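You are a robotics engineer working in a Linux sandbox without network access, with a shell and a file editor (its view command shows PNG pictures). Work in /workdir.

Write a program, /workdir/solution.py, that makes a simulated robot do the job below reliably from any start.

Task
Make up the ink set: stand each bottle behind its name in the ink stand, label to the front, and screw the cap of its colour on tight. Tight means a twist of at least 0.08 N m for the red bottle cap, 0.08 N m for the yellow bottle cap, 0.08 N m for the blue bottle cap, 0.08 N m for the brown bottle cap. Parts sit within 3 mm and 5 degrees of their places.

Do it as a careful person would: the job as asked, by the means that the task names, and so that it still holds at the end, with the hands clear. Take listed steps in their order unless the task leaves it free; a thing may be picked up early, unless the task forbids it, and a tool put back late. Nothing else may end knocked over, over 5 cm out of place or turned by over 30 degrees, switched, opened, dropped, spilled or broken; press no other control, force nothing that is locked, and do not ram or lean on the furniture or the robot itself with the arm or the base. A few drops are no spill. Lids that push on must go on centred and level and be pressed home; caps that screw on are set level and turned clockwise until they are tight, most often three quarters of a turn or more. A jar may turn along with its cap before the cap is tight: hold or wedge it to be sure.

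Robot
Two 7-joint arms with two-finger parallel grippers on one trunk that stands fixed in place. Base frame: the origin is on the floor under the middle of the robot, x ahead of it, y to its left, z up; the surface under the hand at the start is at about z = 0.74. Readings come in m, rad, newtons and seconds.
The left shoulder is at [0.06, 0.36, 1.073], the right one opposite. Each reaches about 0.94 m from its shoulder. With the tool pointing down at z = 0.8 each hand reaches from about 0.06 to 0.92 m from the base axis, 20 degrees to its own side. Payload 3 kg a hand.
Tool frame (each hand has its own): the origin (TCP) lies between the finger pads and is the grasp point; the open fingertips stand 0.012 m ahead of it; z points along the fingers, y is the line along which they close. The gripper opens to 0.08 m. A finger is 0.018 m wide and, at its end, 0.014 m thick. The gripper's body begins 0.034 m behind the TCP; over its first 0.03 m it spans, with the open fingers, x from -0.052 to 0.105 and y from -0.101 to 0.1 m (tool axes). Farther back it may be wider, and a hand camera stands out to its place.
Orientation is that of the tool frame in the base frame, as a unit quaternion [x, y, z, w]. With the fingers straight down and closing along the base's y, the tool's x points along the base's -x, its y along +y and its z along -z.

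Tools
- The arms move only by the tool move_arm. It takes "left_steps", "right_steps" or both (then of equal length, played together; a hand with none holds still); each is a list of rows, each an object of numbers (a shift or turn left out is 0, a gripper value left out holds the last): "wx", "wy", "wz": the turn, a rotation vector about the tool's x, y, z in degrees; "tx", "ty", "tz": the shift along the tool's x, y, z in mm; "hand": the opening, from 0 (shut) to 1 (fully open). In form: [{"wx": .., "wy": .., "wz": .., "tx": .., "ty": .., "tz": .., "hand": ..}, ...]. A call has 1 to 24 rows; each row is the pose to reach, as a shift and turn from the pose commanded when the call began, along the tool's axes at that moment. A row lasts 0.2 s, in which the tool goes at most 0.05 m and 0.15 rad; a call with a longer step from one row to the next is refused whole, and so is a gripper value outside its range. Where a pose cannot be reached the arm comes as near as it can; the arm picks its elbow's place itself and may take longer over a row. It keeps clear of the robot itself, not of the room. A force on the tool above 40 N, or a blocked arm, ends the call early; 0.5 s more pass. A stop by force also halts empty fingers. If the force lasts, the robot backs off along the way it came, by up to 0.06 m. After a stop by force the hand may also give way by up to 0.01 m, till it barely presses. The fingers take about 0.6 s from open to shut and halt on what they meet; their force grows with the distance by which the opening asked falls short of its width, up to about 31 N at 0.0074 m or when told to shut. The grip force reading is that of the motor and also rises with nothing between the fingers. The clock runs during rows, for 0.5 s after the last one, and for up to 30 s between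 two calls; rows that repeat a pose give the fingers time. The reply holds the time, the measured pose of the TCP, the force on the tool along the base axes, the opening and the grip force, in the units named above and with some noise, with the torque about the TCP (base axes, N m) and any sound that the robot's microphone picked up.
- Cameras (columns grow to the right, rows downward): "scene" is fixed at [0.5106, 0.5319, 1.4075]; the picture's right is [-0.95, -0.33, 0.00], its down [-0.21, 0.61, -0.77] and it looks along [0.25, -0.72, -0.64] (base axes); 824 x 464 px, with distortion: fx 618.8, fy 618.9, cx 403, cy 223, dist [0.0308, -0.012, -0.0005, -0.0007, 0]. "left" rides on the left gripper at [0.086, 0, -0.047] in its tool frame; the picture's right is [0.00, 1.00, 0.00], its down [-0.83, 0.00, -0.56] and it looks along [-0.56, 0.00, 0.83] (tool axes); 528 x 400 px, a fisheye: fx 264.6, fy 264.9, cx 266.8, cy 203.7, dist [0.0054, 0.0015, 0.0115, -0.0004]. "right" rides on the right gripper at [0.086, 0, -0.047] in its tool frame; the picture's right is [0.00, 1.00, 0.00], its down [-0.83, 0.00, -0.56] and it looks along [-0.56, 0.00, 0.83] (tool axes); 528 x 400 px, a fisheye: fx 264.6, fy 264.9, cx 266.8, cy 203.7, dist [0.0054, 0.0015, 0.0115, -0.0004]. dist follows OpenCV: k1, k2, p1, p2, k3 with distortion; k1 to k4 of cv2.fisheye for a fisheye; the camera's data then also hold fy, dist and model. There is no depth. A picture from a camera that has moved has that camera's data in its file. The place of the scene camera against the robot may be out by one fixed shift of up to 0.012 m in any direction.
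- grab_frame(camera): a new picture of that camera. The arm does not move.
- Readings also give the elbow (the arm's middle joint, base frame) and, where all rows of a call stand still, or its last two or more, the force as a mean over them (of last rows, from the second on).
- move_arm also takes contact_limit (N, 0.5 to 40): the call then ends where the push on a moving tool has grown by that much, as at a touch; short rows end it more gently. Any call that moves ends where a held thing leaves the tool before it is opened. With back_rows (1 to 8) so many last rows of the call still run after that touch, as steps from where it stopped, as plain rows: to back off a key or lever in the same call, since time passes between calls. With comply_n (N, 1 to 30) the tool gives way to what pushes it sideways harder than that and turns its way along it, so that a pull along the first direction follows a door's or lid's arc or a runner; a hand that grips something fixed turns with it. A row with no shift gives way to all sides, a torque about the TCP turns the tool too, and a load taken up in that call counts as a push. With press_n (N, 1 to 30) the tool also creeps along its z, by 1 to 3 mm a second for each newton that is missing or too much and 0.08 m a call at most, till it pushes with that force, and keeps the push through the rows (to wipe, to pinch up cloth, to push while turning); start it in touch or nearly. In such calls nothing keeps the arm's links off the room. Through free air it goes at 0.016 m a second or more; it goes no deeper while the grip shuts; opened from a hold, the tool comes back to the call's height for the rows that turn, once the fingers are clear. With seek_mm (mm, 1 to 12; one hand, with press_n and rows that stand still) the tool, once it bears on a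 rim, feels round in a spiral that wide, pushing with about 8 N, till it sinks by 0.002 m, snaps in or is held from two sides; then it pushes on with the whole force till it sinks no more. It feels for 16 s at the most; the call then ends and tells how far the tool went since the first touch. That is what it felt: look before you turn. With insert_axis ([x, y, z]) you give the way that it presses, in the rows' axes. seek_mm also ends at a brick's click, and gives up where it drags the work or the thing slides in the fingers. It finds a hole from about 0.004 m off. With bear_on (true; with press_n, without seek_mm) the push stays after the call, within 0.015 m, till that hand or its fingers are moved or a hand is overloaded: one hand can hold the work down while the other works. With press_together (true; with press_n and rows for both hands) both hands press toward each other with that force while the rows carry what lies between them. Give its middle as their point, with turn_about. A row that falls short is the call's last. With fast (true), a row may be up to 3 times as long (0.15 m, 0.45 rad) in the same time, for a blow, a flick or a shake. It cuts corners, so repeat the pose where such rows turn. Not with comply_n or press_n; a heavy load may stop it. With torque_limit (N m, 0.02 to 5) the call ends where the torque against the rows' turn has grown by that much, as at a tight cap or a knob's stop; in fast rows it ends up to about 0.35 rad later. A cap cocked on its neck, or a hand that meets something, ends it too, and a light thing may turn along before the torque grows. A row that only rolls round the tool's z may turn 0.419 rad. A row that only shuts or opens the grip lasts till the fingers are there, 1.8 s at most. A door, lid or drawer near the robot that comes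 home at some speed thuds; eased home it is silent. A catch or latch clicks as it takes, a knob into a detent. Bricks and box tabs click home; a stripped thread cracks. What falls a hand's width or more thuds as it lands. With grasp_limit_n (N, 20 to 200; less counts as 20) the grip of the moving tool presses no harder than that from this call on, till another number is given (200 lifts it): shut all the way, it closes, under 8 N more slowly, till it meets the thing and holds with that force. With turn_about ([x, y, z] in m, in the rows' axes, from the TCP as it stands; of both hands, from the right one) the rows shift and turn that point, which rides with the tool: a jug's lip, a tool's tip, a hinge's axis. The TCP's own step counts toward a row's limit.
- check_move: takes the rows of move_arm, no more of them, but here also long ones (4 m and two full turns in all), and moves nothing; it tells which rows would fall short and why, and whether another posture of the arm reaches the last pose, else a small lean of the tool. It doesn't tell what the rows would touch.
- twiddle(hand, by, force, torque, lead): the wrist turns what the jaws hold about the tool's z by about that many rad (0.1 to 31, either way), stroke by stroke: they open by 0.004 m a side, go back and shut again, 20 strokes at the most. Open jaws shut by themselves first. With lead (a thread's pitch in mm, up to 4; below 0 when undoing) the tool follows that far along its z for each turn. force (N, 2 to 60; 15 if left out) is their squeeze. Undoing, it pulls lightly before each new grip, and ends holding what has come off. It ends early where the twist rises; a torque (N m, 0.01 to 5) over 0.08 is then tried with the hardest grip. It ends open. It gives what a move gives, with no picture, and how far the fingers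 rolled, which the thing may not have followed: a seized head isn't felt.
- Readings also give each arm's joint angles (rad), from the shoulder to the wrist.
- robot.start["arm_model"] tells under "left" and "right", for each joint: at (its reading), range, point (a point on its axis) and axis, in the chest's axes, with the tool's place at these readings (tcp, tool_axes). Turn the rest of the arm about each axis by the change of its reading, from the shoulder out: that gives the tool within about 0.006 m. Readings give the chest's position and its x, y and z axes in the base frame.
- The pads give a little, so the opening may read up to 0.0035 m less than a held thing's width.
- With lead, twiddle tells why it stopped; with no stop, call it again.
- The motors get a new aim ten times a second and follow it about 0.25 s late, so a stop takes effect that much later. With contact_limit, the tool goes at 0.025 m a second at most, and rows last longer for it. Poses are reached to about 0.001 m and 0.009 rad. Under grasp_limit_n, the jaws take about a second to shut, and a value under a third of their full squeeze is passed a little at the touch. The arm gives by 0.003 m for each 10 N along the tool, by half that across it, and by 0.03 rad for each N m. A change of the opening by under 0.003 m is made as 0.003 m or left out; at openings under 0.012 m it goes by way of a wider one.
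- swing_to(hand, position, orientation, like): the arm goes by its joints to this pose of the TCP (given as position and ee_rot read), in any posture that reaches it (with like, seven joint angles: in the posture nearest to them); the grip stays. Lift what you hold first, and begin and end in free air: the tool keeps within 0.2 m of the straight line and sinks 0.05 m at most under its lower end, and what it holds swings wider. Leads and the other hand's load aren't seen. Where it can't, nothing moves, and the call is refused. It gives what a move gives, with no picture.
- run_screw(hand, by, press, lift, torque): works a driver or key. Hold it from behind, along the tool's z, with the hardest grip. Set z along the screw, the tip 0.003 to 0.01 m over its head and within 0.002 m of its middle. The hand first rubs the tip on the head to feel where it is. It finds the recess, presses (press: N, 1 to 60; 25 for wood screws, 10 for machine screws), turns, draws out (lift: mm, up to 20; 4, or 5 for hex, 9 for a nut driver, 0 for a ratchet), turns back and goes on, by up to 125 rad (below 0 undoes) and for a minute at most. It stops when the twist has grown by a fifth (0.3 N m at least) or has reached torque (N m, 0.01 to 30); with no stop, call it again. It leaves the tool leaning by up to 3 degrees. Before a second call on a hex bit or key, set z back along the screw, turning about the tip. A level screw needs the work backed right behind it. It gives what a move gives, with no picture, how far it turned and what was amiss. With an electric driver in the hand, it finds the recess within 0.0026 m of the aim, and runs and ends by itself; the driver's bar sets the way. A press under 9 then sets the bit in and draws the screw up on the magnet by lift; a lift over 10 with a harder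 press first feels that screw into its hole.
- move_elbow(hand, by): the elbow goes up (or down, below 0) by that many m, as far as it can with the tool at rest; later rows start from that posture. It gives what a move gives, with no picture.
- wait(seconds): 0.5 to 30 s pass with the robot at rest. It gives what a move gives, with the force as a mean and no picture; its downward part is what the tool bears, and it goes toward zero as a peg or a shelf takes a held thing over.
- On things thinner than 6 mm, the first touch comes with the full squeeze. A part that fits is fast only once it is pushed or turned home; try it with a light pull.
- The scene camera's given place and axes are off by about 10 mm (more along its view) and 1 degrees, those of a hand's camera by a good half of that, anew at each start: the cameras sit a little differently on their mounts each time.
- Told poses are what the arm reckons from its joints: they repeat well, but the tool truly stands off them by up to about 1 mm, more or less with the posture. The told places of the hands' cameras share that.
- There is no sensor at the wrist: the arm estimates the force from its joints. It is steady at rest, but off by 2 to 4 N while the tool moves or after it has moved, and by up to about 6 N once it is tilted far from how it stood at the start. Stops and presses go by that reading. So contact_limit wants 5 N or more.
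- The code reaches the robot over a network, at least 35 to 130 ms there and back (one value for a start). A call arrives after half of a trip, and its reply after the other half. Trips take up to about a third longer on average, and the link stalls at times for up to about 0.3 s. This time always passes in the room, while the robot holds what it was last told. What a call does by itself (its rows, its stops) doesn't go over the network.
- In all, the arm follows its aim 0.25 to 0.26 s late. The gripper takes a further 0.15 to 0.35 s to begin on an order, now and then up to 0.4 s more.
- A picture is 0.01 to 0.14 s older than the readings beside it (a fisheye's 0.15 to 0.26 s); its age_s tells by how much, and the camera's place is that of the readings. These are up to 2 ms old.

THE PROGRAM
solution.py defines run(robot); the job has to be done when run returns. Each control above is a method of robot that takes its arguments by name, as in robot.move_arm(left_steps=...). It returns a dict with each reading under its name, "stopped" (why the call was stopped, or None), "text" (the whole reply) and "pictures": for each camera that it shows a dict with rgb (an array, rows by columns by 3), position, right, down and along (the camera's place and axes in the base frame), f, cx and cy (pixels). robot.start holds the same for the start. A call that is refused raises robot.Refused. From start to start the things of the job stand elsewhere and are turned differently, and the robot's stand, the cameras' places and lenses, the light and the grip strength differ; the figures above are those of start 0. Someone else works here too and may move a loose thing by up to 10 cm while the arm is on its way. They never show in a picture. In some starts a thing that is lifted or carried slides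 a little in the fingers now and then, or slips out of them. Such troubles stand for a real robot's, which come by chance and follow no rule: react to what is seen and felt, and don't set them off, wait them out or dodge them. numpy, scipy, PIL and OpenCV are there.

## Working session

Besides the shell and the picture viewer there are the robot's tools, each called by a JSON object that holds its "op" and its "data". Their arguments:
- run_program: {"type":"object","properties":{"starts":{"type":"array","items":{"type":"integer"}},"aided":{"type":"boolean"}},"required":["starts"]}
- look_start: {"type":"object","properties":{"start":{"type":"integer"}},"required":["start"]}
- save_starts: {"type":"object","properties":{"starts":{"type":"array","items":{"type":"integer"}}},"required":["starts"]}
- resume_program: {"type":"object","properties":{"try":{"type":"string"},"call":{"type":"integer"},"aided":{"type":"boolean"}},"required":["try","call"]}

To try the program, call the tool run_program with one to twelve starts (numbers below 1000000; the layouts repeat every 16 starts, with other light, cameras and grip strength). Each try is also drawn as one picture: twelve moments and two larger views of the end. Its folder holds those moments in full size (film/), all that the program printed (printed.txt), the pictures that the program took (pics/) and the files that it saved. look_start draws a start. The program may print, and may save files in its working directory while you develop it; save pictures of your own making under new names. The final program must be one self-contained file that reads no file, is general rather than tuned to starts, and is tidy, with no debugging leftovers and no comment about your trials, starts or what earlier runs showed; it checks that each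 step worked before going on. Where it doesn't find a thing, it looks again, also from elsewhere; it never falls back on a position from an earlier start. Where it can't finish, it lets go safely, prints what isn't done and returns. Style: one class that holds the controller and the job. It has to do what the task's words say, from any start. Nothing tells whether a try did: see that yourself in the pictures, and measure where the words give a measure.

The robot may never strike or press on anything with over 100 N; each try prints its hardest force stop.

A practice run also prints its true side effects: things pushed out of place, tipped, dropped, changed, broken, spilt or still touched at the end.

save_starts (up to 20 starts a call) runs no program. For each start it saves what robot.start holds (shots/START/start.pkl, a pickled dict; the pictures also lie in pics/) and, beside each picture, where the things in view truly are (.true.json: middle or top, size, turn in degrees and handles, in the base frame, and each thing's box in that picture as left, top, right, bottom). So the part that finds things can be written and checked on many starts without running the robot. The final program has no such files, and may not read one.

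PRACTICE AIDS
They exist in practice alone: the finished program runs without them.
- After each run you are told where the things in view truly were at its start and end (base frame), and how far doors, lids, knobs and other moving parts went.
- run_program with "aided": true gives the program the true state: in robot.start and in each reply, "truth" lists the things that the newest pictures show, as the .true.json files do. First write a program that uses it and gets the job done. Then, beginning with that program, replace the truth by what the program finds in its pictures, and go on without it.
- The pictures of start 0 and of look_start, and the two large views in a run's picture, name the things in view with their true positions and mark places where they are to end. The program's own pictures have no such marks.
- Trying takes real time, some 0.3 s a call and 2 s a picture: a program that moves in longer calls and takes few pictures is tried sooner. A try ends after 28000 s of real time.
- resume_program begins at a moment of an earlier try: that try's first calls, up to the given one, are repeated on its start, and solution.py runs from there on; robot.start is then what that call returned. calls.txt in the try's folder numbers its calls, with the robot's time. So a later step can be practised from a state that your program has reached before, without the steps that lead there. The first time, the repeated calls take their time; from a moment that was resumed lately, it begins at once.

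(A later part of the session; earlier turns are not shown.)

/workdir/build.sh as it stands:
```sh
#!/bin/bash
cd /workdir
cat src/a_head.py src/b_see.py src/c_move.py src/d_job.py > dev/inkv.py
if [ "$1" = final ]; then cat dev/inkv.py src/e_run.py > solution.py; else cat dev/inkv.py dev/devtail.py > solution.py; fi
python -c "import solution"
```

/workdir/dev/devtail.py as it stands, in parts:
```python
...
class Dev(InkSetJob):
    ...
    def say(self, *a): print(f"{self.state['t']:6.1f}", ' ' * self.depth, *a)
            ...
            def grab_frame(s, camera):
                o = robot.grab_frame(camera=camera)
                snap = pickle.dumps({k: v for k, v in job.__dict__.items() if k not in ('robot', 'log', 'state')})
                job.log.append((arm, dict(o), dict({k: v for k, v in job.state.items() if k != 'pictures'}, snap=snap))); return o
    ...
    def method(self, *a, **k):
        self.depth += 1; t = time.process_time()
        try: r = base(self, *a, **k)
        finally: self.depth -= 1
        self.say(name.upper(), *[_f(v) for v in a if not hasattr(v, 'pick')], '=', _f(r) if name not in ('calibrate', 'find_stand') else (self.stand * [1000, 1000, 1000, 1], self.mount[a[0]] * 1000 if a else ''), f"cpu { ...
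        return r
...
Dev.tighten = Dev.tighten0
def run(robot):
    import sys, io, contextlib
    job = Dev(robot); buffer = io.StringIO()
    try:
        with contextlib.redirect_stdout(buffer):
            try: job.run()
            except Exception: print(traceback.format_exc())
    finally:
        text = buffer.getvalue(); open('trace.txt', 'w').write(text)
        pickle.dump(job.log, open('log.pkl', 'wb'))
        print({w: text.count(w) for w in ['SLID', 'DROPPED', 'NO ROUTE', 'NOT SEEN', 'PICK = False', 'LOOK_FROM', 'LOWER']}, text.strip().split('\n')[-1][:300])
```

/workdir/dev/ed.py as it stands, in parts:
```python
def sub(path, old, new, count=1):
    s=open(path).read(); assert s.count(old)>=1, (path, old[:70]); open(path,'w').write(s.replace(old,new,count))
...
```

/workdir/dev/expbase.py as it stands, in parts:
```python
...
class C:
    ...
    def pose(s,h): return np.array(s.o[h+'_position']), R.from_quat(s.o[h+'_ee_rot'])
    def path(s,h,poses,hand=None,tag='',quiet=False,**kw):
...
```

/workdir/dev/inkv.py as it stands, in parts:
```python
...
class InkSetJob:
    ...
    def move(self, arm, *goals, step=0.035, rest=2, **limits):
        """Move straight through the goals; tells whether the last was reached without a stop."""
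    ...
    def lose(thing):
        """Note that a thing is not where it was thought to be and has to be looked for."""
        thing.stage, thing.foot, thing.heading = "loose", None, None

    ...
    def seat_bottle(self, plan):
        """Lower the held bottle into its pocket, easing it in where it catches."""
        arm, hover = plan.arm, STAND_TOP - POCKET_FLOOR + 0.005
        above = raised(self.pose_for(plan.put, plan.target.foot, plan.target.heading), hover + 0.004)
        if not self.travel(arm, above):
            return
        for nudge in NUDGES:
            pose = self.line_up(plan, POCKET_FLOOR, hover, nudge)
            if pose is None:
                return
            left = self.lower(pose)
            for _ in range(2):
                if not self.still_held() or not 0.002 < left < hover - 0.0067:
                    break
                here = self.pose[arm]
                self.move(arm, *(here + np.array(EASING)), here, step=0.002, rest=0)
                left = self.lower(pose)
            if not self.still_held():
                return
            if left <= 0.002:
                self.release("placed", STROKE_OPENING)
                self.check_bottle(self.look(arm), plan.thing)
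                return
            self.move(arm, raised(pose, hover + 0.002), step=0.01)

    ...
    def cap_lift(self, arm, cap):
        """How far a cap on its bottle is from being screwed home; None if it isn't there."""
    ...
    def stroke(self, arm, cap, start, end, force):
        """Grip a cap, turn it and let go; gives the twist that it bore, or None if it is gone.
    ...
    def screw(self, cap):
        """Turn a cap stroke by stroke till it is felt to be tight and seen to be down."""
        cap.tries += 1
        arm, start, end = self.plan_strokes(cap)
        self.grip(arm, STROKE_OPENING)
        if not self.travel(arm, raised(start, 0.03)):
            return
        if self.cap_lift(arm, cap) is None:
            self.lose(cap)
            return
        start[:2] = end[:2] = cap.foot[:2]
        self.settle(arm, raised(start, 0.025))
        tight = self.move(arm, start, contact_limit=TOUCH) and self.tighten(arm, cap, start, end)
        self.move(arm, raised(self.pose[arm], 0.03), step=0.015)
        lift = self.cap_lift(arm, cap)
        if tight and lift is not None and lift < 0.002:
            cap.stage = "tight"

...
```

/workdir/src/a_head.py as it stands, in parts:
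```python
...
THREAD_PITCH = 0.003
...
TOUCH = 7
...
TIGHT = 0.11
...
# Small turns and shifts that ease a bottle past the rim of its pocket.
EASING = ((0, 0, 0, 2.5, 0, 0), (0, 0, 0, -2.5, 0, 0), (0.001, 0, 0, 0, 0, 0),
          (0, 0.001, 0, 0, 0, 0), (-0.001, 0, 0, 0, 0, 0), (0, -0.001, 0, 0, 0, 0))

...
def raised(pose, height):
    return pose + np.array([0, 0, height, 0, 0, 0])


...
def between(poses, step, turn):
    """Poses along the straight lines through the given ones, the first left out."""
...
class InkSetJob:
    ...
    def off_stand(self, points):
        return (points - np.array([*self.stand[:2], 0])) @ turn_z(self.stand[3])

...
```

```bash
cd /workdir && awk '$1>95 && $1<150' runs/014_start23/trace.txt | grep -v "stand view" | cut -c1-330; grep -h "CAP_LIFT" runs/014_*/trace.txt | awk '{print $NF}' | paste - - | tr '\n' ';'; echo; awk '$1>103 && $1<120' runs/014_start22/trace.txt | cut -c1-200;  awk '$1>570 && $1<590' runs/014_start22/trace.txt | cut -c1-200
```

```text
  96.8  LOWER [829.5  55.3 818.3   0.6  15.3   0. ] = -0.0001 
  99.5  RELEASE placed 0.0370 = None 
  99.5   measure view19 yellow bottle fit([829.5  55.1 748.5] h0.7 tilt[-0.  0.] n44 1.00)
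  99.5  CHECK_BOTTLE view19 yellow bottle = True 
  99.5  PLAN (red bottle,blue bottle,brown bottle) = plan(blue bottle left home [683.7 221.8 810.9 -47.4  21.    0. ] -> [829.9   3.1 818.9 -29.7  21.    0. ]) cpu 0.1
 106.0   measure view21 blue bottle fit([683.3 221.5 740. ] h-17.7 tilt[0. 0.] n44 1.00)
 110.0   measure view22 blue bottle fit([682.7 221.2 740.4] h-17.6 tilt[0. 0.] n44 1.00)
 110.0   measure view22 blue bottle fit([682.7 221.1 740.3] h-17.9 tilt[ 0.1 -0.1] n44 1.00)
 110.0  PICK = True 
 113.3  MOVE left False [829.9   3.4 847.3 -29.5  20.9   0. ] err [-108.2  117.6    0.4] [  0.1  -0.1 -13.3] F [0.7, -0.3, 0.7] Tz -0.28 op 0.0 stopped in row 8 (left hand): the held thing left the tool; the comman 
 113.3  DROPPED blue bottle [721.7 121.  847.7 -42.7  21.    0. ] 0.0
 115.9   NOTE view23 blue bottle None -> [715.3 154.3 740. ] -5.4233
 115.9  LOOK_FROM left [689.4 108.4 930.  -21.8   0.    0. ] = None 
 115.9  PLAN (red bottle,blue bottle,brown bottle) = plan(brown bottle left home [842.1 286.9 811.3  48.7  27.    0. ] -> [830.1 -48.9 819.3  -9.7  27.    0. ]) cpu 0.1
 123.9   measure view25 brown bottle fit([841.8 286.2 740. ] h58.7 tilt[-0. -0.] n44 1.00)
 127.6   measure view26 brown bottle fit([842.1 286.9 739.8] h57.7 tilt[-0. -0.] n33 0.75)
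 127.6   measure view26 brown bottle fit([842.6 287.6 739.9] h57.9 tilt[-0.6 -0.6] n33 0.75)
 127.6  PICK = True 
 135.0  measure view27 brown bottle fit([830.9 -48.6 776.5] h3.1 tilt[ 0.7 -0.3] n35 0.80)
 135.0  SLID view27 [-0.6 -0.  -0.5] [0.3 1.4 2.6]
 137.4  TRUE OFFSET brown bottle left [828.1 -48.6 819.7 -11.4  28.5   0. ] [-1. -1.] -91.0 2 z 0.808
 139.8   MOVE left False [828.1 -48.6 818.7 -11.4  28.5   0. ] err [ 0.1  0.2 18.2] [ 0.1 -0.1  0.2] F [-0.7, -0.6, 1.4] Tz -0.11 op 0.0188 stopped in row 9 (left hand): the force on the tool changed by as much 
 139.8  LOWER [828.1 -48.6 819.7 -11.4  28.5   0. ] = 0.0172 
 143.4   MOVE left False [828.1 -48.6 818.7 -11.4  28.5   0. ] err [ 0.1  0.4 18.2] [ 0.1  0.5 -0.5] F [0.4, 0.0, 0.7] Tz 0.02 op 0.0188 stopped in row 5 (left hand): the force on the tool changed by as much 
 143.4  LOWER [828.1 -48.6 819.7 -11.4  28.5   0. ] = 0.0172 
 148.5  LOWER [828.1 -48.6 819.7 -11.4  28.5   0. ] = -0.0002 
0.0056	0.0008;0.0053	0.0005;0.0056	0.0007;0.0050	0.0010;0.0053	-0.0000;0.0061	0.0015;0.0067	0.0006;0.0050	-0.0000;0.0064	0.0005;0.0060	0.0005;0.0055	-0.0002;0.0053	-0.0001;0.0061	0.0002;0.0058	0.0001;0.0060	0.0001;0.0054	0.0001;
 112.3   NOTE view18 blue bottle [555.2  76.  740. ] -> None None
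 112.3  PICK = False 
 113.8  NOTE view19 blue bottle None -> [602.   58.1 740. ] 36.4505
 113.8  PLAN (red bottle,blue bottle,brown bottle) = plan(brown bottle left home [617.9 151.4 808.5  26.7   0.    0. ] -> [730.3 -47.8 816.5   0.    0.    0. ]) cpu 0.1
 578.7   measure view59 red cap fit([ 727.4 -161.2  740. ] h0.0 tilt[ 0. -0.] n36 1.00)
 578.7  PICK = False 
 580.2  PLAN (red cap) = plan(red cap right home [ 727.4 -161.2  755.1   50.     8.     0. ] -> [730.4 108.  826.1  39.7   8.    0. ]) cpu 0.0
 585.7   measure view61 red cap fit([ 727.3 -161.1  740. ] h0.0 tilt[ 0. -0.] n36 1.00)
 589.6   measure view62 red cap fit([ 727.  -162.   740.8] h0.0 tilt[-0. -0.] n23 0.77)
 589.6   measure view62 red cap fit([ 726.6 -162.1  741. ] h0.0 tilt[-0.2 -0.3] n24 0.80)
 589.6  PICK = True 
```

```bash
cd /workdir && python - <<'EOF'
import sys; sys.path.insert(0,'/workdir/dev')
from ed import *
sub('src/a_head.py','''EASING = ((0, 0, 0, 2.5, 0, 0), (0, 0, 0, -2.5, 0, 0), (0.001, 0, 0, 0, 0, 0),
          (0, 0.001, 0, 0, 0, 0), (-0.001, 0, 0, 0, 0, 0), (0, -0.001, 0, 0, 0, 0))''','''EASING = np.array([(x, y, -0.002, turn, 0, 0) for x, y, turn in (
    (0, 0, 2.5), (0, 0, -2.5), (0.001, 0, 0), (0, 0.001, 0), (-0.001, 0, 0), (0, -0.001, 0),
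    (0, 0, 0))])''')
sub('src/d_job.py','''not 0.002 < left < hover - 0.0067:''','''not 0.002 < left < hover - 0.006:''')
sub('src/d_job.py','''                here = self.pose[arm]
                self.move(arm, *(here + np.array(EASING)), here, step=0.002, rest=0)
''','''                self.move(arm, *raised(pose, left) + EASING, step=0.003, rest=0)
''')
method('src/d_job.py','tighten','''
    def tighten(self, arm, cap, start, end, lift):
        """Turn a cap through its lift and on till it bears the twist; tells whether it does."""
        sweep = start[3] - end[3]
        short = end + (start - end) * min(20 / sweep, 1)
        needed = 360 * lift / THREAD_PITCH + 60
        for turned in np.arange(sweep, max(needed, 0) + 600, sweep):
            force = 20 if turned < needed + 360 else 200
            twists = [self.stroke(arm, cap, start, end, force)]
            if twists[0] is None:
                return False
            if turned >= needed:
                twists += [self.stroke(arm, cap, short, end, force) or 0 for _ in range(2)]
                if np.median(twists) > TIGHT:
                    return True
        return False
''')
sub('src/d_job.py','''        if self.cap_lift(arm, cap) is None:
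            self.lose(cap)''','''        lift = self.cap_lift(arm, cap)
        if lift is None:
            self.lose(cap)''')
sub('src/d_job.py','''        tight = self.move(arm, start, contact_limit=TOUCH) and self.tighten(arm, cap, start, end)
''','''        tight = (self.move(arm, start, contact_limit=TOUCH)
                 and self.tighten(arm, cap, start, end, lift))
''')
sub('dev/devtail.py','''def run(robot):
    import sys, io, contextlib
    job = Dev(robot); buffer''','''INJECT = {}
class Dropper:
    """opens the fingers at a random row of a carry"""
    def __init__(self, robot):
        self.robot = robot; self.start = robot.start; self.Refused = robot.Refused; self.held = None; self.count = {'cap': 0, 'bottle': 0}
        self.rng = np.random.default_rng(int(abs(robot.start['left_position'][0] * 1e4 + robot.start['right_position'][1] * 1e7)) + INJECT.get('seed', 0))
    def __getattr__(self, n): return getattr(self.robot, n)
    def move_arm(self, **k):
        job = self.job
        if job.held is not self.held:
            self.held = job.held; self.left = None
            if job.held and self.count[job.held.thing.kind] < INJECT.get(job.held.thing.kind, 0) and job.held.thing.tries == 1:
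                self.left = self.rng.uniform(*INJECT.get('rows', (0, 1)))
        rows = job.held and k.get(job.held.arm + '_steps')
        if rows and self.left is not None and 'hand' not in rows[0] and job.carrying:
            if True:
                key = job.held.arm + '_steps'; th = job.held.thing
                n = int(self.left * job.carrying) - job.done
                job.done += len(rows)
                if n < len(rows):
                    self.left = None; self.count[th.kind] += 1; n = max(n - 1, 0)
                    k[key] = rows[:n] + [dict(r, hand=0.6) for r in rows[n:n + 4]]
                    self.robot.move_arm(**k); self.robot.wait(seconds=1.5)
                    o = dict(self.robot.move_arm(**{key: [{'hand': 0}]})); o['stopped'] = 'injected drop'
                    if 'truth' in self.start:
                        name = th.colour if th.kind == 'cap' else dict(red='madder', yellow='weld', blue='woad', brown='walnut')[th.colour]
                        T = [t for c in ('scene', job.held.arm) for t in self.robot.grab_frame(camera=c)['truth'] if t['name'].startswith(name)]
                        job.say('INJECTED', th.colour, th.kind, 'hand', job.off_stand(np.array(o[job.held.arm + '_position'])) * 1000, [(job.off_stand(np.array(t['centre'])) * 1000, t['tilt'], t['yaw']) for t in T[:1]])
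                    return o
        return self.robot.move_arm(**k)
_move = Dev.move
def _carry(self, arm, *goals, **kw):
    self.carrying = len(between([self.pose[arm], *goals], kw['step'], 8)) + 2 if self.held and len(goals) == 4 else 0; self.done = 0
    return _move(self, arm, *goals, **kw)
Dev.move = _carry
def run(robot):
    import sys, io, contextlib
    if INJECT: robot = Dropper(robot)
    job = Dev(robot)
    if INJECT: robot.job = job
    buffer''')
open('build.sh','w').write('''#!/bin/bash
cd /workdir
cat src/a_head.py src/b_see.py src/c_move.py src/d_job.py > dev/inkv.py
if [ "$1" = final ]; then cat dev/inkv.py src/e_run.py > solution.py; else cat dev/inkv.py dev/devtail.py > solution.py; [ -n "$1" ] && echo "$1" >> solution.py; fi
python -c "import solution"
''')
EOF
./build.sh "INJECT.update(cap=4, bottle=0, rows=(0.2,1))
Dev.screw = lambda self, cap: setattr(cap, 'stage', 'tight')
Dev.search = lambda self, things: None"
```

```text
(no output)
```

{"op": "run_program", "data": {"starts": [24,25,26,27], "aided": true}}

```text
start 24: the program ran to its end; ended at 316 s after 204 calls; force stops 0; side effects: ink weld cap on the floor; picture: runs/015_start24/film.png
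truly, at the start (base frame, m): madder ink bottle middle [0.601, 0.28, 0.775], turned -64.0 degrees; weld ink bottle middle [0.619, 0.035, 0.775], turned -90.0 degrees; woad ink bottle middle [0.707, 0.153, 0.775], turned -158.0 degrees; walnut ink bottle middle [0.678, 0.302, 0.775], turned -113.0 degrees; red bottle cap middle [0.674, -0.158, 0.748], turned -79.0 degrees; yellow bottle cap middle [0.697, 0.017, 0.748], turned 152.0 degrees; blue bottle cap middle [0.817, -0.133, 0.748], turned -107.0 degrees; brown bottle cap middle [0.645, -0.066, 0.748], turned -60.0 degrees
truly, at the end (base frame, m): madder ink bottle middle [0.78, 0.159, 0.783], turned -90.0 degrees; weld ink bottle middle [0.78, 0.107, 0.783], turned -90.0 degrees; woad ink bottle middle [0.78, 0.055, 0.783], turned -90.0 degrees; walnut ink bottle middle [0.779, 0.003, 0.783], turned -90.0 degrees; red bottle cap middle [0.629, 0.03, 0.748], turned -155.0 degrees; brown bottle cap middle [0.779, 0.003, 0.819], turned -108.0 degrees; grooved cheek middle [0.61, -0.585, 0.75], turned -90.0 degrees; brush yoke middle [0.67, 0.52, 0.745], turned -87.0 degrees; grooved cheek middle [0.658, -0.585, 0.75], turned 90.0 degrees; mould divider middle [0.74, -0.515, 0.75], turned -87.0 degrees; mould divider middle [0.74, -0.562, 0.75], turned -92.0 degrees; hemp brush head middle [0.8, 0.469, 0.786], turned -90.0 degrees; flax brush head middle [0.8, 0.51, 0.786], turned -90.0 degrees; pine brush head middle [0.8, 0.428, 0.786], turned -90.0 degrees; heather brush head middle [0.8, 0.551, 0.786], turned -90.0 degrees; mould divider middle [0.74, -0.609, 0.75], turned -88.0 degrees
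{'SLID': 3, 'DROPPED': 4, 'NO ROUTE': 0, 'NOT SEEN': 0, 'PICK = False': 0, 'LOOK_FROM': 6, 'LOWER': 8} Not done: the red cap is not screwed on tight; the yellow cap is not screwed on tight; the blue cap is not screwed on tight

start 25: the program ran to its end; ended at 312 s after 197 calls; force stops 0; side effects: none; picture: runs/015_start25/film.png
truly, at the start (base frame, m): madder ink bottle middle [0.738, 0.264, 0.775], turned 104.0 degrees; weld ink bottle middle [0.594, 0.071, 0.775], turned -171.0 degrees; woad ink bottle middle [0.586, 0.157, 0.775], turned -71.0 degrees; walnut ink bottle middle [0.729, 0.185, 0.775], turned -138.0 degrees; red bottle cap middle [0.54, -0.23, 0.748], turned -81.0 degrees; yellow bottle cap middle [0.622, -0.065, 0.748], turned 94.0 degrees; blue bottle cap middle [0.691, -0.271, 0.748], turned -46.0 degrees; brown bottle cap middle [0.57, -0.108, 0.748], turned -76.0 degrees; pine brush head middle [0.75, 0.328, 0.786], turned -90.0 degrees; hemp brush head middle [0.75, 0.369, 0.786], turned -90.0 degrees; flax brush head middle [0.75, 0.41, 0.786], turned -90.0 degrees; brush yoke middle [0.62, 0.42, 0.745], turned -87.0 degrees; heather brush head middle [0.75, 0.451, 0.786], turned -90.0 degrees; ink stand middle [0.73, -0.02, 0.754], turned -90.0 degrees; rush brush head middle [0.75, 0.492, 0.786], turned -90.0 degrees; ink set leaflet middle [0.91, -0.001, 0.873], turned -82.0 degrees
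truly, at the end (base frame, m): madder ink bottle middle [0.731, 0.058, 0.783], turned -90.0 degrees; weld ink bottle middle [0.731, 0.006, 0.783], turned -90.0 degrees; woad ink bottle middle [0.73, -0.047, 0.783], turned -90.0 degrees; walnut ink bottle middle [0.73, -0.099, 0.783], turned -90.0 degrees; red bottle cap middle [0.658, 0.056, 0.748], turned -97.0 degrees; yellow bottle cap middle [0.731, 0.006, 0.819], turned 103.0 degrees; blue bottle cap middle [0.699, -0.245, 0.748], turned 36.0 degrees; brown bottle cap middle [0.609, -0.105, 0.748], turned -78.0 degrees; brush yoke middle [0.62, 0.42, 0.745], turned -87.0 degrees; rush brush head middle [0.75, 0.492, 0.786], turned -90.0 degrees; heather brush head middle [0.75, 0.451, 0.786], turned -90.0 degrees; grooved cheek middle [0.56, -0.685, 0.75], turned -90.0 degrees; flax brush head middle [0.75, 0.41, 0.786], turned -90.0 degrees; hemp brush head middle [0.75, 0.369, 0.786], turned -90.0 degrees; grooved cheek middle [0.608, -0.685, 0.75], turned 90.0 degrees; mould divider middle [0.69, -0.615, 0.75], turned -87.0 degrees
{'SLID': 0, 'DROPPED': 4, 'NO ROUTE': 0, 'NOT SEEN': 0, 'PICK = False': 0, 'LOOK_FROM': 7, 'LOWER': 7} Not done: the red cap is not screwed on tight; the yellow cap is not screwed on tight; the blue cap is not screwed on tight; the brown cap is not screwed on tight

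start 26: the program ran to its end; ended at 268 s after 148 calls; force stops 0; side effects: none; picture: runs/015_start26/film.png
truly, at the start (base frame, m): madder ink bottle middle [0.735, 0.281, 0.775], turned -71.0 degrees; weld ink bottle middle [0.674, -0.01, 0.775], turned -103.0 degrees; woad ink bottle middle [0.65, 0.148, 0.775], turned 40.0 degrees; walnut ink bottle middle [0.82, 0.231, 0.775], turned -90.0 degrees; red bottle cap middle [0.6, -0.161, 0.748], turned -115.0 degrees; yellow bottle cap middle [0.692, -0.146, 0.748], turned 71.0 degrees; blue bottle cap middle [0.752, -0.259, 0.748], turned -95.0 degrees; brown bottle cap middle [0.644, -0.218, 0.748], turned -64.0 degrees; pine brush head middle [0.8, 0.328, 0.786], turned -90.0 degrees; hemp brush head middle [0.8, 0.369, 0.786], turned -90.0 degrees; brush yoke middle [0.67, 0.42, 0.745], turned -87.0 degrees; flax brush head middle [0.8, 0.41, 0.786], turned -90.0 degrees; heather brush head middle [0.8, 0.451, 0.786], turned -90.0 degrees; ink stand middle [0.78, -0.02, 0.754], turned -90.0 degrees; rush brush head middle [0.8, 0.492, 0.786], turned -90.0 degrees
truly, at the end (base frame, m): madder ink bottle middle [0.781, 0.059, 0.783], turned -90.0 degrees; weld ink bottle middle [0.781, 0.007, 0.783], turned -89.0 degrees; woad ink bottle middle [0.78, -0.045, 0.783], turned -89.0 degrees; walnut ink bottle middle [0.82, 0.231, 0.775], turned -90.0 degrees; red bottle cap middle [0.781, 0.059, 0.819], turned -95.0 degrees; yellow bottle cap middle [0.69, -0.161, 0.754], turned 36.0 degrees; blue bottle cap middle [0.762, -0.287, 0.748], turned -90.0 degrees; brown bottle cap middle [0.644, -0.218, 0.748], turned -64.0 degrees; brush yoke middle [0.67, 0.42, 0.745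], turned -87.0 degrees; grooved cheek middle [0.61, -0.685, 0.75], turned -90.0 degrees; grooved cheek middle [0.658, -0.685, 0.75], turned 90.0 degrees; rush brush head middle [0.8, 0.492, 0.786], turned -90.0 degrees; heather brush head middle [0.8, 0.451, 0.786], turned -90.0 degrees; flax brush head middle [0.8, 0.41, 0.786], turned -90.0 degrees; mould divider middle [0.74, -0.615, 0.75], turned -87.0 degrees; hemp brush head middle [0.8, 0.369, 0.786], turned -90.0 degrees
{'SLID': 0, 'DROPPED': 3, 'NO ROUTE': 0, 'NOT SEEN': 0, 'PICK = False': 0, 'LOOK_FROM': 4, 'LOWER': 5} Not done: the brown bottle is not in its pocket; the red cap is not screwed on tight; the yellow cap is not screwed on tight; the blue cap is not screwed on tight; the brown cap is not screwed on tight

start 27: the program ran to its end; ended at 468 s after 328 calls; force stops 0; side effects: none; picture: runs/015_start27/film.png
truly, at the start (base frame, m): madder ink bottle middle [0.692, 0.36, 0.775], turned -110.0 degrees; weld ink bottle middle [0.7, 0.142, 0.775], turned 102.0 degrees; woad ink bottle middle [0.66, 0.254, 0.775], turned -92.0 degrees; walnut ink bottle middle [0.724, 0.25, 0.775], turned -108.0 degrees; red bottle cap middle [0.641, -0.197, 0.748], turned -86.0 degrees; yellow bottle cap middle [0.665, 0.038, 0.748], turned -65.0 degrees; blue bottle cap middle [0.721, -0.121, 0.748], turned -122.0 degrees; brown bottle cap middle [0.627, -0.022, 0.748], turned -94.0 degrees; pine brush head middle [0.8, 0.428, 0.786], turned -90.0 degrees; hemp brush head middle [0.8, 0.469, 0.786], turned -90.0 degrees; ink stand middle [0.78, 0.08, 0.754], turned -90.0 degrees; brush yoke middle [0.67, 0.52, 0.745], turned -87.0 degrees
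truly, at the end (base frame, m): madder ink bottle middle [0.78, 0.163, 0.791], turned -90.0 degrees; weld ink bottle middle [0.781, 0.111, 0.789], turned -90.0 degrees; woad ink bottle middle [0.761, -0.121, 0.758], turned -68.0 degrees; walnut ink bottle middle [0.78, 0.007, 0.784], turned -90.0 degrees; red bottle cap middle [0.78, 0.161, 0.827], turned -96.0 degrees; yellow bottle cap middle [0.781, 0.109, 0.825], turned -115.0 degrees; blue bottle cap middle [0.727, -0.135, 0.758], turned -68.0 degrees; brown bottle cap middle [0.632, -0.03, 0.748], turned -94.0 degrees; grooved cheek middle [0.61, -0.585, 0.75], turned -90.0 degrees; brush yoke middle [0.67, 0.52, 0.745], turned -87.0 degrees; grooved cheek middle [0.658, -0.585, 0.75], turned 90.0 degrees; mould divider middle [0.74, -0.515, 0.75], turned -87.0 degrees; mould divider middle [0.74, -0.562, 0.75], turned -92.0 degrees; hemp brush head middle [0.8, 0.469, 0.786], turned -90.0 degrees; flax brush head middle [0.8, 0.51, 0.786], turned -90.0 degrees; pine brush head middle [0.8, 0.428, 0.786], turned -90.0 degrees
{'SLID': 7, 'DROPPED': 1, 'NO ROUTE': 0, 'NOT SEEN': 1, 'PICK = False': 11, 'LOOK_FROM': 6, 'LOWER': 13} Not done: the blue cap is not screwed on tight; the brown cap is not screwed on tight
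```

```bash
cd /workdir && grep -h INJECTED runs/015_*/trace.txt | cut -c1-150; grep -v "stand view\|TRUE OFF" runs/015_start27/trace.txt | awk '$1>190' | cut -c1-220 | head -75
```

```text
 201.6  INJECTED yellow cap hand [ -0.1  25.5 842.8] [(array([-300.2,  132.4,    8. ]), 0, -38.0)]
 225.9  INJECTED brown cap hand [-33.1 -95.3 843.9] [(array([ -84.9, -122.5,  748. ]), 0, -78.0)]
 243.2  INJECTED blue cap hand [  0.2 -25.6 844.6] [(array([ 44.2,  53.1, 754. ]), 90, -177.0)]
 271.8  INJECTED red cap hand [-52.6 -80.7 843.8] [(array([-151.3,  -50.8,  748. ]), 180, -155.0)]
 244.1  INJECTED yellow cap hand [  0.3  25.7 842.6] [(array([  0.9,  26.1, 819. ]), 0, 103.0)]
 263.5  INJECTED brown cap hand [-79.9 -83.7 843. ] [(array([-120.4,  -85.6,  748. ]), 0, -78.0)]
 284.2  INJECTED red cap hand [  1.4  77.4 841.1] [(array([-72.4,  75.7, 748. ]), 180, -97.0)]
 302.1  INJECTED blue cap hand [ -21.5 -157.1  843.6] [(array([ -29.6, -225.1,  748. ]), 180, 36.0)]
 200.4  INJECTED yellow cap hand [-69. -95. 895.] [(array([ -90.2, -141.9,  754. ]), 90, 36.0)]
 230.6  INJECTED red cap hand [  0.2  77.8 843. ] [(array([  1.,  78., 819.]), 0, -95.0)]
 256.3  INJECTED blue cap hand [ -15.3 -150.1  894.9] [(array([ -18.3, -268. ,  748. ]), 0, -90.0)]
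 197.0  INJECTED yellow cap hand [-29.3   9.3 844. ] [(array([-59.4, -12. , 748. ]), 0, -66.0)]
 192.5   measure view37 yellow cap fit([665.   38.4 740. ] h0.0 tilt[ 0. -0.] n36 1.00)
 195.8   measure view38 yellow cap fit([665.2  38.1 740.6] h0.0 tilt[-0.  0.] n25 1.00)
 195.8   measure view38 yellow cap fit([665.4  38.1 740.6] h0.0 tilt[-0.5  0.2] n25 1.00)
 195.8  PICK = True 
 197.0  INJECTED yellow cap hand [-29.3   9.3 844. ] [(array([-59.4, -12. , 748. ]), 0, -66.0)]
 203.0  MOVE left False [780.  106.1 843.7 -20.    0.1   0. ] err [-28.9 -16.8   0.3] [-0.   0.3 -0.1] F [-1.6, -1.9, 0.1] Tz -0.06 op 0.0 injected drop 
 203.0  DROPPED yellow cap [751.1  89.3 844.  -20.    0.1   0. ] 0.0
 203.0  PLAN (red cap,blue cap,brown cap) = plan(brown cap right home [627.4 -21.5 755.1  30.    8.    0. ] -> [780.4   2.  826.1  30.    8.    0. ]) cpu 0.1
 214.3   NOTE view39 yellow cap None -> [725.4  67.6 740. ] None
 216.7   measure view40 brown cap fit([629.8 -22.8 740. ] h0.0 tilt[-0. -0.] n26 0.72)
 220.0   measure view41 brown cap None
 221.2  PICK = False 
 222.6  NOTE view42 brown cap None -> [631.2 -24.4 740. ] None
 222.6  PLAN (red cap,yellow cap,blue cap,brown cap) = plan(blue cap right home [ 724.5 -122.4  755.9   10.    15.     0. ] -> [780.4  54.  826.9  30.   15.    0. ]) cpu 0.2
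 228.6   measure view44 blue cap fit([ 723.8 -122.1  740. ] h0.0 tilt[-0.  0.] n35 0.97)
 231.8   measure view45 blue cap None
 233.0  PICK = False 
 234.4  NOTE view46 blue cap None -> [ 724.2 -124.1  740. ] None
 234.4  PLAN (red cap,yellow cap,blue cap,brown cap) = plan(red cap left home [ 643.6 -199.3  755.1  -40.     8.     0. ] -> [780.4 158.  826.1 -20.    8.    0. ]) cpu 0.2
 249.4   measure view48 red cap None
 249.4  PICK = False 
 250.8  NOTE view49 red cap None -> [ 622.2 -107.8  740. ] None
 250.8  PLAN (red cap,yellow cap,blue cap,brown cap) = plan(yellow cap left home [725.4  67.6 756.4   0.   21.    0. ] -> [780.4 106.  827.4 -20.   21.    0. ]) cpu 0.2
 257.7   measure view51 yellow cap fit([721.7  68.9 740. ] h0.0 tilt[-0.  0.] n35 0.97)
 261.4   measure view52 yellow cap fit([720.9  68.6 740.2] h0.0 tilt[-0. -0.] n25 1.00)
 261.4   measure view52 yellow cap fit([720.9  68.6 740.2] h0.0 tilt[-0.5 -0. ] n25 1.00)
 261.4  PICK = True 
 265.4  measure view53 yellow cap fit([780.6 106.5 828.2] h0.0 tilt[ 3.  -0.9] n21 0.84)
 265.4  measure_best view53 yellow cap fit([778.6 107.2 829.6] h0.0 tilt[-0.3  0.3] n26 0.87)
 265.4  SLID view53 [-2.2  0.8  0.3] [-0.   0.1  0.1]
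 270.8   MOVE left False [782.9 105.6 824.2 -20.   21.    0. ] err [ 0.8  0.5 10.3] [ 0.1 -0.1 -0.1] F [-0.7, 0.0, 1.7] Tz -0.02 op 0.0267 stopped in row 8 (left hand): the force on the tool changed by as much 
 270.8  LOWER [782.9 105.6 827.2 -20.   21.    0. ] = 0.0073 
 270.8  measure view54 yellow cap fit([782.  106.9 818.3] h0.0 tilt[-0.2 -0. ] n21 0.84)
 270.8  measure_best view54 yellow cap fit([786.6 105.2 816.7] h0.0 tilt[ 1.2 -0.5] n25 0.93)
 270.8  SLID view54 [ 5.2 -1.9 -1.8] [ 0.5  1.8 -0.3]
 272.6  measure view55 yellow cap fit([785.9 104.3 825. ] h0.0 tilt[ 1.5 -0.5] n24 0.89)
 276.3   MOVE left False [777.  107.9 825.9 -20.   22.8   0. ] err [0.3 0.3 8.3] [-0.3 -0.2  0.3] F [0.1, -0.1, 3.7] Tz 0.06 op 0.0267 stopped in row 9 (left hand): the force on the tool changed by as much 
 276.3  LOWER [777.  107.9 828.9 -20.   22.8   0. ] = 0.0053 
 276.3  measure view56 yellow cap fit([780.9 107.  816.5] h0.0 tilt[-0.2  0.4] n21 0.81)
 276.3  measure_best view56 yellow cap fit([785.8 105.2 815.9] h0.0 tilt[-2.7  1.2] n24 0.86)
 278.3  measure view57 yellow cap fit([779.4 106.9 827.1] h0.0 tilt[0.1 0. ] n22 0.81)
 278.3  measure_best view57 yellow cap fit([782.  106.  827.7] h0.0 tilt[-5.8  2.2] n24 0.89)
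 283.0  LOWER [778.2 107.3 828.9 -20.   22.8   0. ] = -0.0005 
 283.0  measure view58 yellow cap fit([782.  105.7 810.6] h0.0 tilt[ 0.1 -0.1] n24 0.89)
 287.2  RELEASE placed 0.0370 = None 
 287.2  PLAN (red cap,blue cap,brown cap) = plan(brown cap right home [631.2 -24.4 755.1  30.    8.    0. ] -> [780.2   2.6 826.1  29.9   8.    0. ]) cpu 0.2
 300.4   measure view60 brown cap fit([631.  -24.5 740. ] h0.0 tilt[-0. -0.] n28 0.78)
 304.1   measure view61 brown cap None
 305.4  PICK = False 
 306.8  PLAN (red cap,blue cap) = plan(red cap left home [ 623.8 -108.8  754.   -40.     0.     0. ] -> [780.4 158.6 825.  -20.1   0.    0. ]) cpu 0.1
 319.2   NOTE view63 brown cap None -> [630.  -25.8 740. ] None
 321.6   measure view64 red cap fit([ 622.  -107.4  740. ] h0.0 tilt[ 0. -0.] n34 0.94)
 325.3   measure view65 red cap fit([ 622.6 -107.2  739.8] h0.0 tilt[-0.  0.] n24 0.96)
 325.3   measure view65 red cap fit([ 623.1 -107.5  739.5] h0.0 tilt[-0.5  0.4] n25 1.00)
 325.3  PICK = True 
 332.3  measure view66 red cap fit([781.1 157.8 828.8] h0.0 tilt[-0.7  0.4] n25 1.00)
 339.1   MOVE left False [778.9 158.2 821.8 -20.1  -0.1   0. ] err [ 0.1 -0.1  3.2] [-0.1  0.   0.4] F [-0.5, -1.2, 3.5] Tz 0.01 op 0.0265 stopped in row 11 (left hand): the force on the tool changed by as muc 
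 339.1  LOWER [778.9 158.2 824.8 -20.1  -0.1   0. ] = 0.0002 
 339.1  measure view67 red cap fit([780.5 157.8 810.3] h0.0 tilt[-0.8  0.4] n25 1.00)
 343.3  RELEASE placed 0.0370 = None 
 343.3  PLAN (blue cap,brown cap) = plan(blue cap right home [ 722.  -122.7  755.9   20.    15.     0. ] -> [780.2  54.  826.9  30.2  15.    0. ]) cpu 0.1
 355.1   measure view69 blue cap fit([ 724.5 -123.9  740. ] h0.0 tilt[-0.  0.] n35 0.97)
 358.9   measure view70 blue cap None
 359.9  PICK = False 
 361.2  NOTE view71 blue cap None -> [ 725.1 -126.2  740. ] None
 361.2  PLAN (blue cap,brown cap) = plan(brown cap right home [630.  -25.8 755.1  30.    8.    0. ] -> [780.3   2.  826.1  30.2   8.    0. ]) cpu 0.1
 367.2   measure view73 brown cap fit([632.5 -26.6 740. ] h0.0 tilt[-0. -0.] n25 0.69)
 371.0   measure view74 brown cap None
 372.4  PICK = False 
 373.8  PLAN (blue cap) = plan(blue cap right home [ 725.1 -126.2  755.9   20.    15.     0. ] -> [780.2  54.  826.9  30.2  15.    0. ]) cpu 0.1
 379.7   measure view77 blue cap fit([ 725.1 -126.5  740. ] h0.0 tilt[-0.  0.] n35 0.97)
 383.4   measure view78 blue cap None
 384.7  PICK = False 
 386.0  NOTE view79 blue cap None -> [ 726.4 -128.5  740. ] None
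 386.0  PLAN (blue cap) = plan(blue cap right home [ 726.4 -128.5  755.9   20.    15.     0. ] -> [780.2  54.  826.9  30.2  15.    0. ]) cpu 0.1
```

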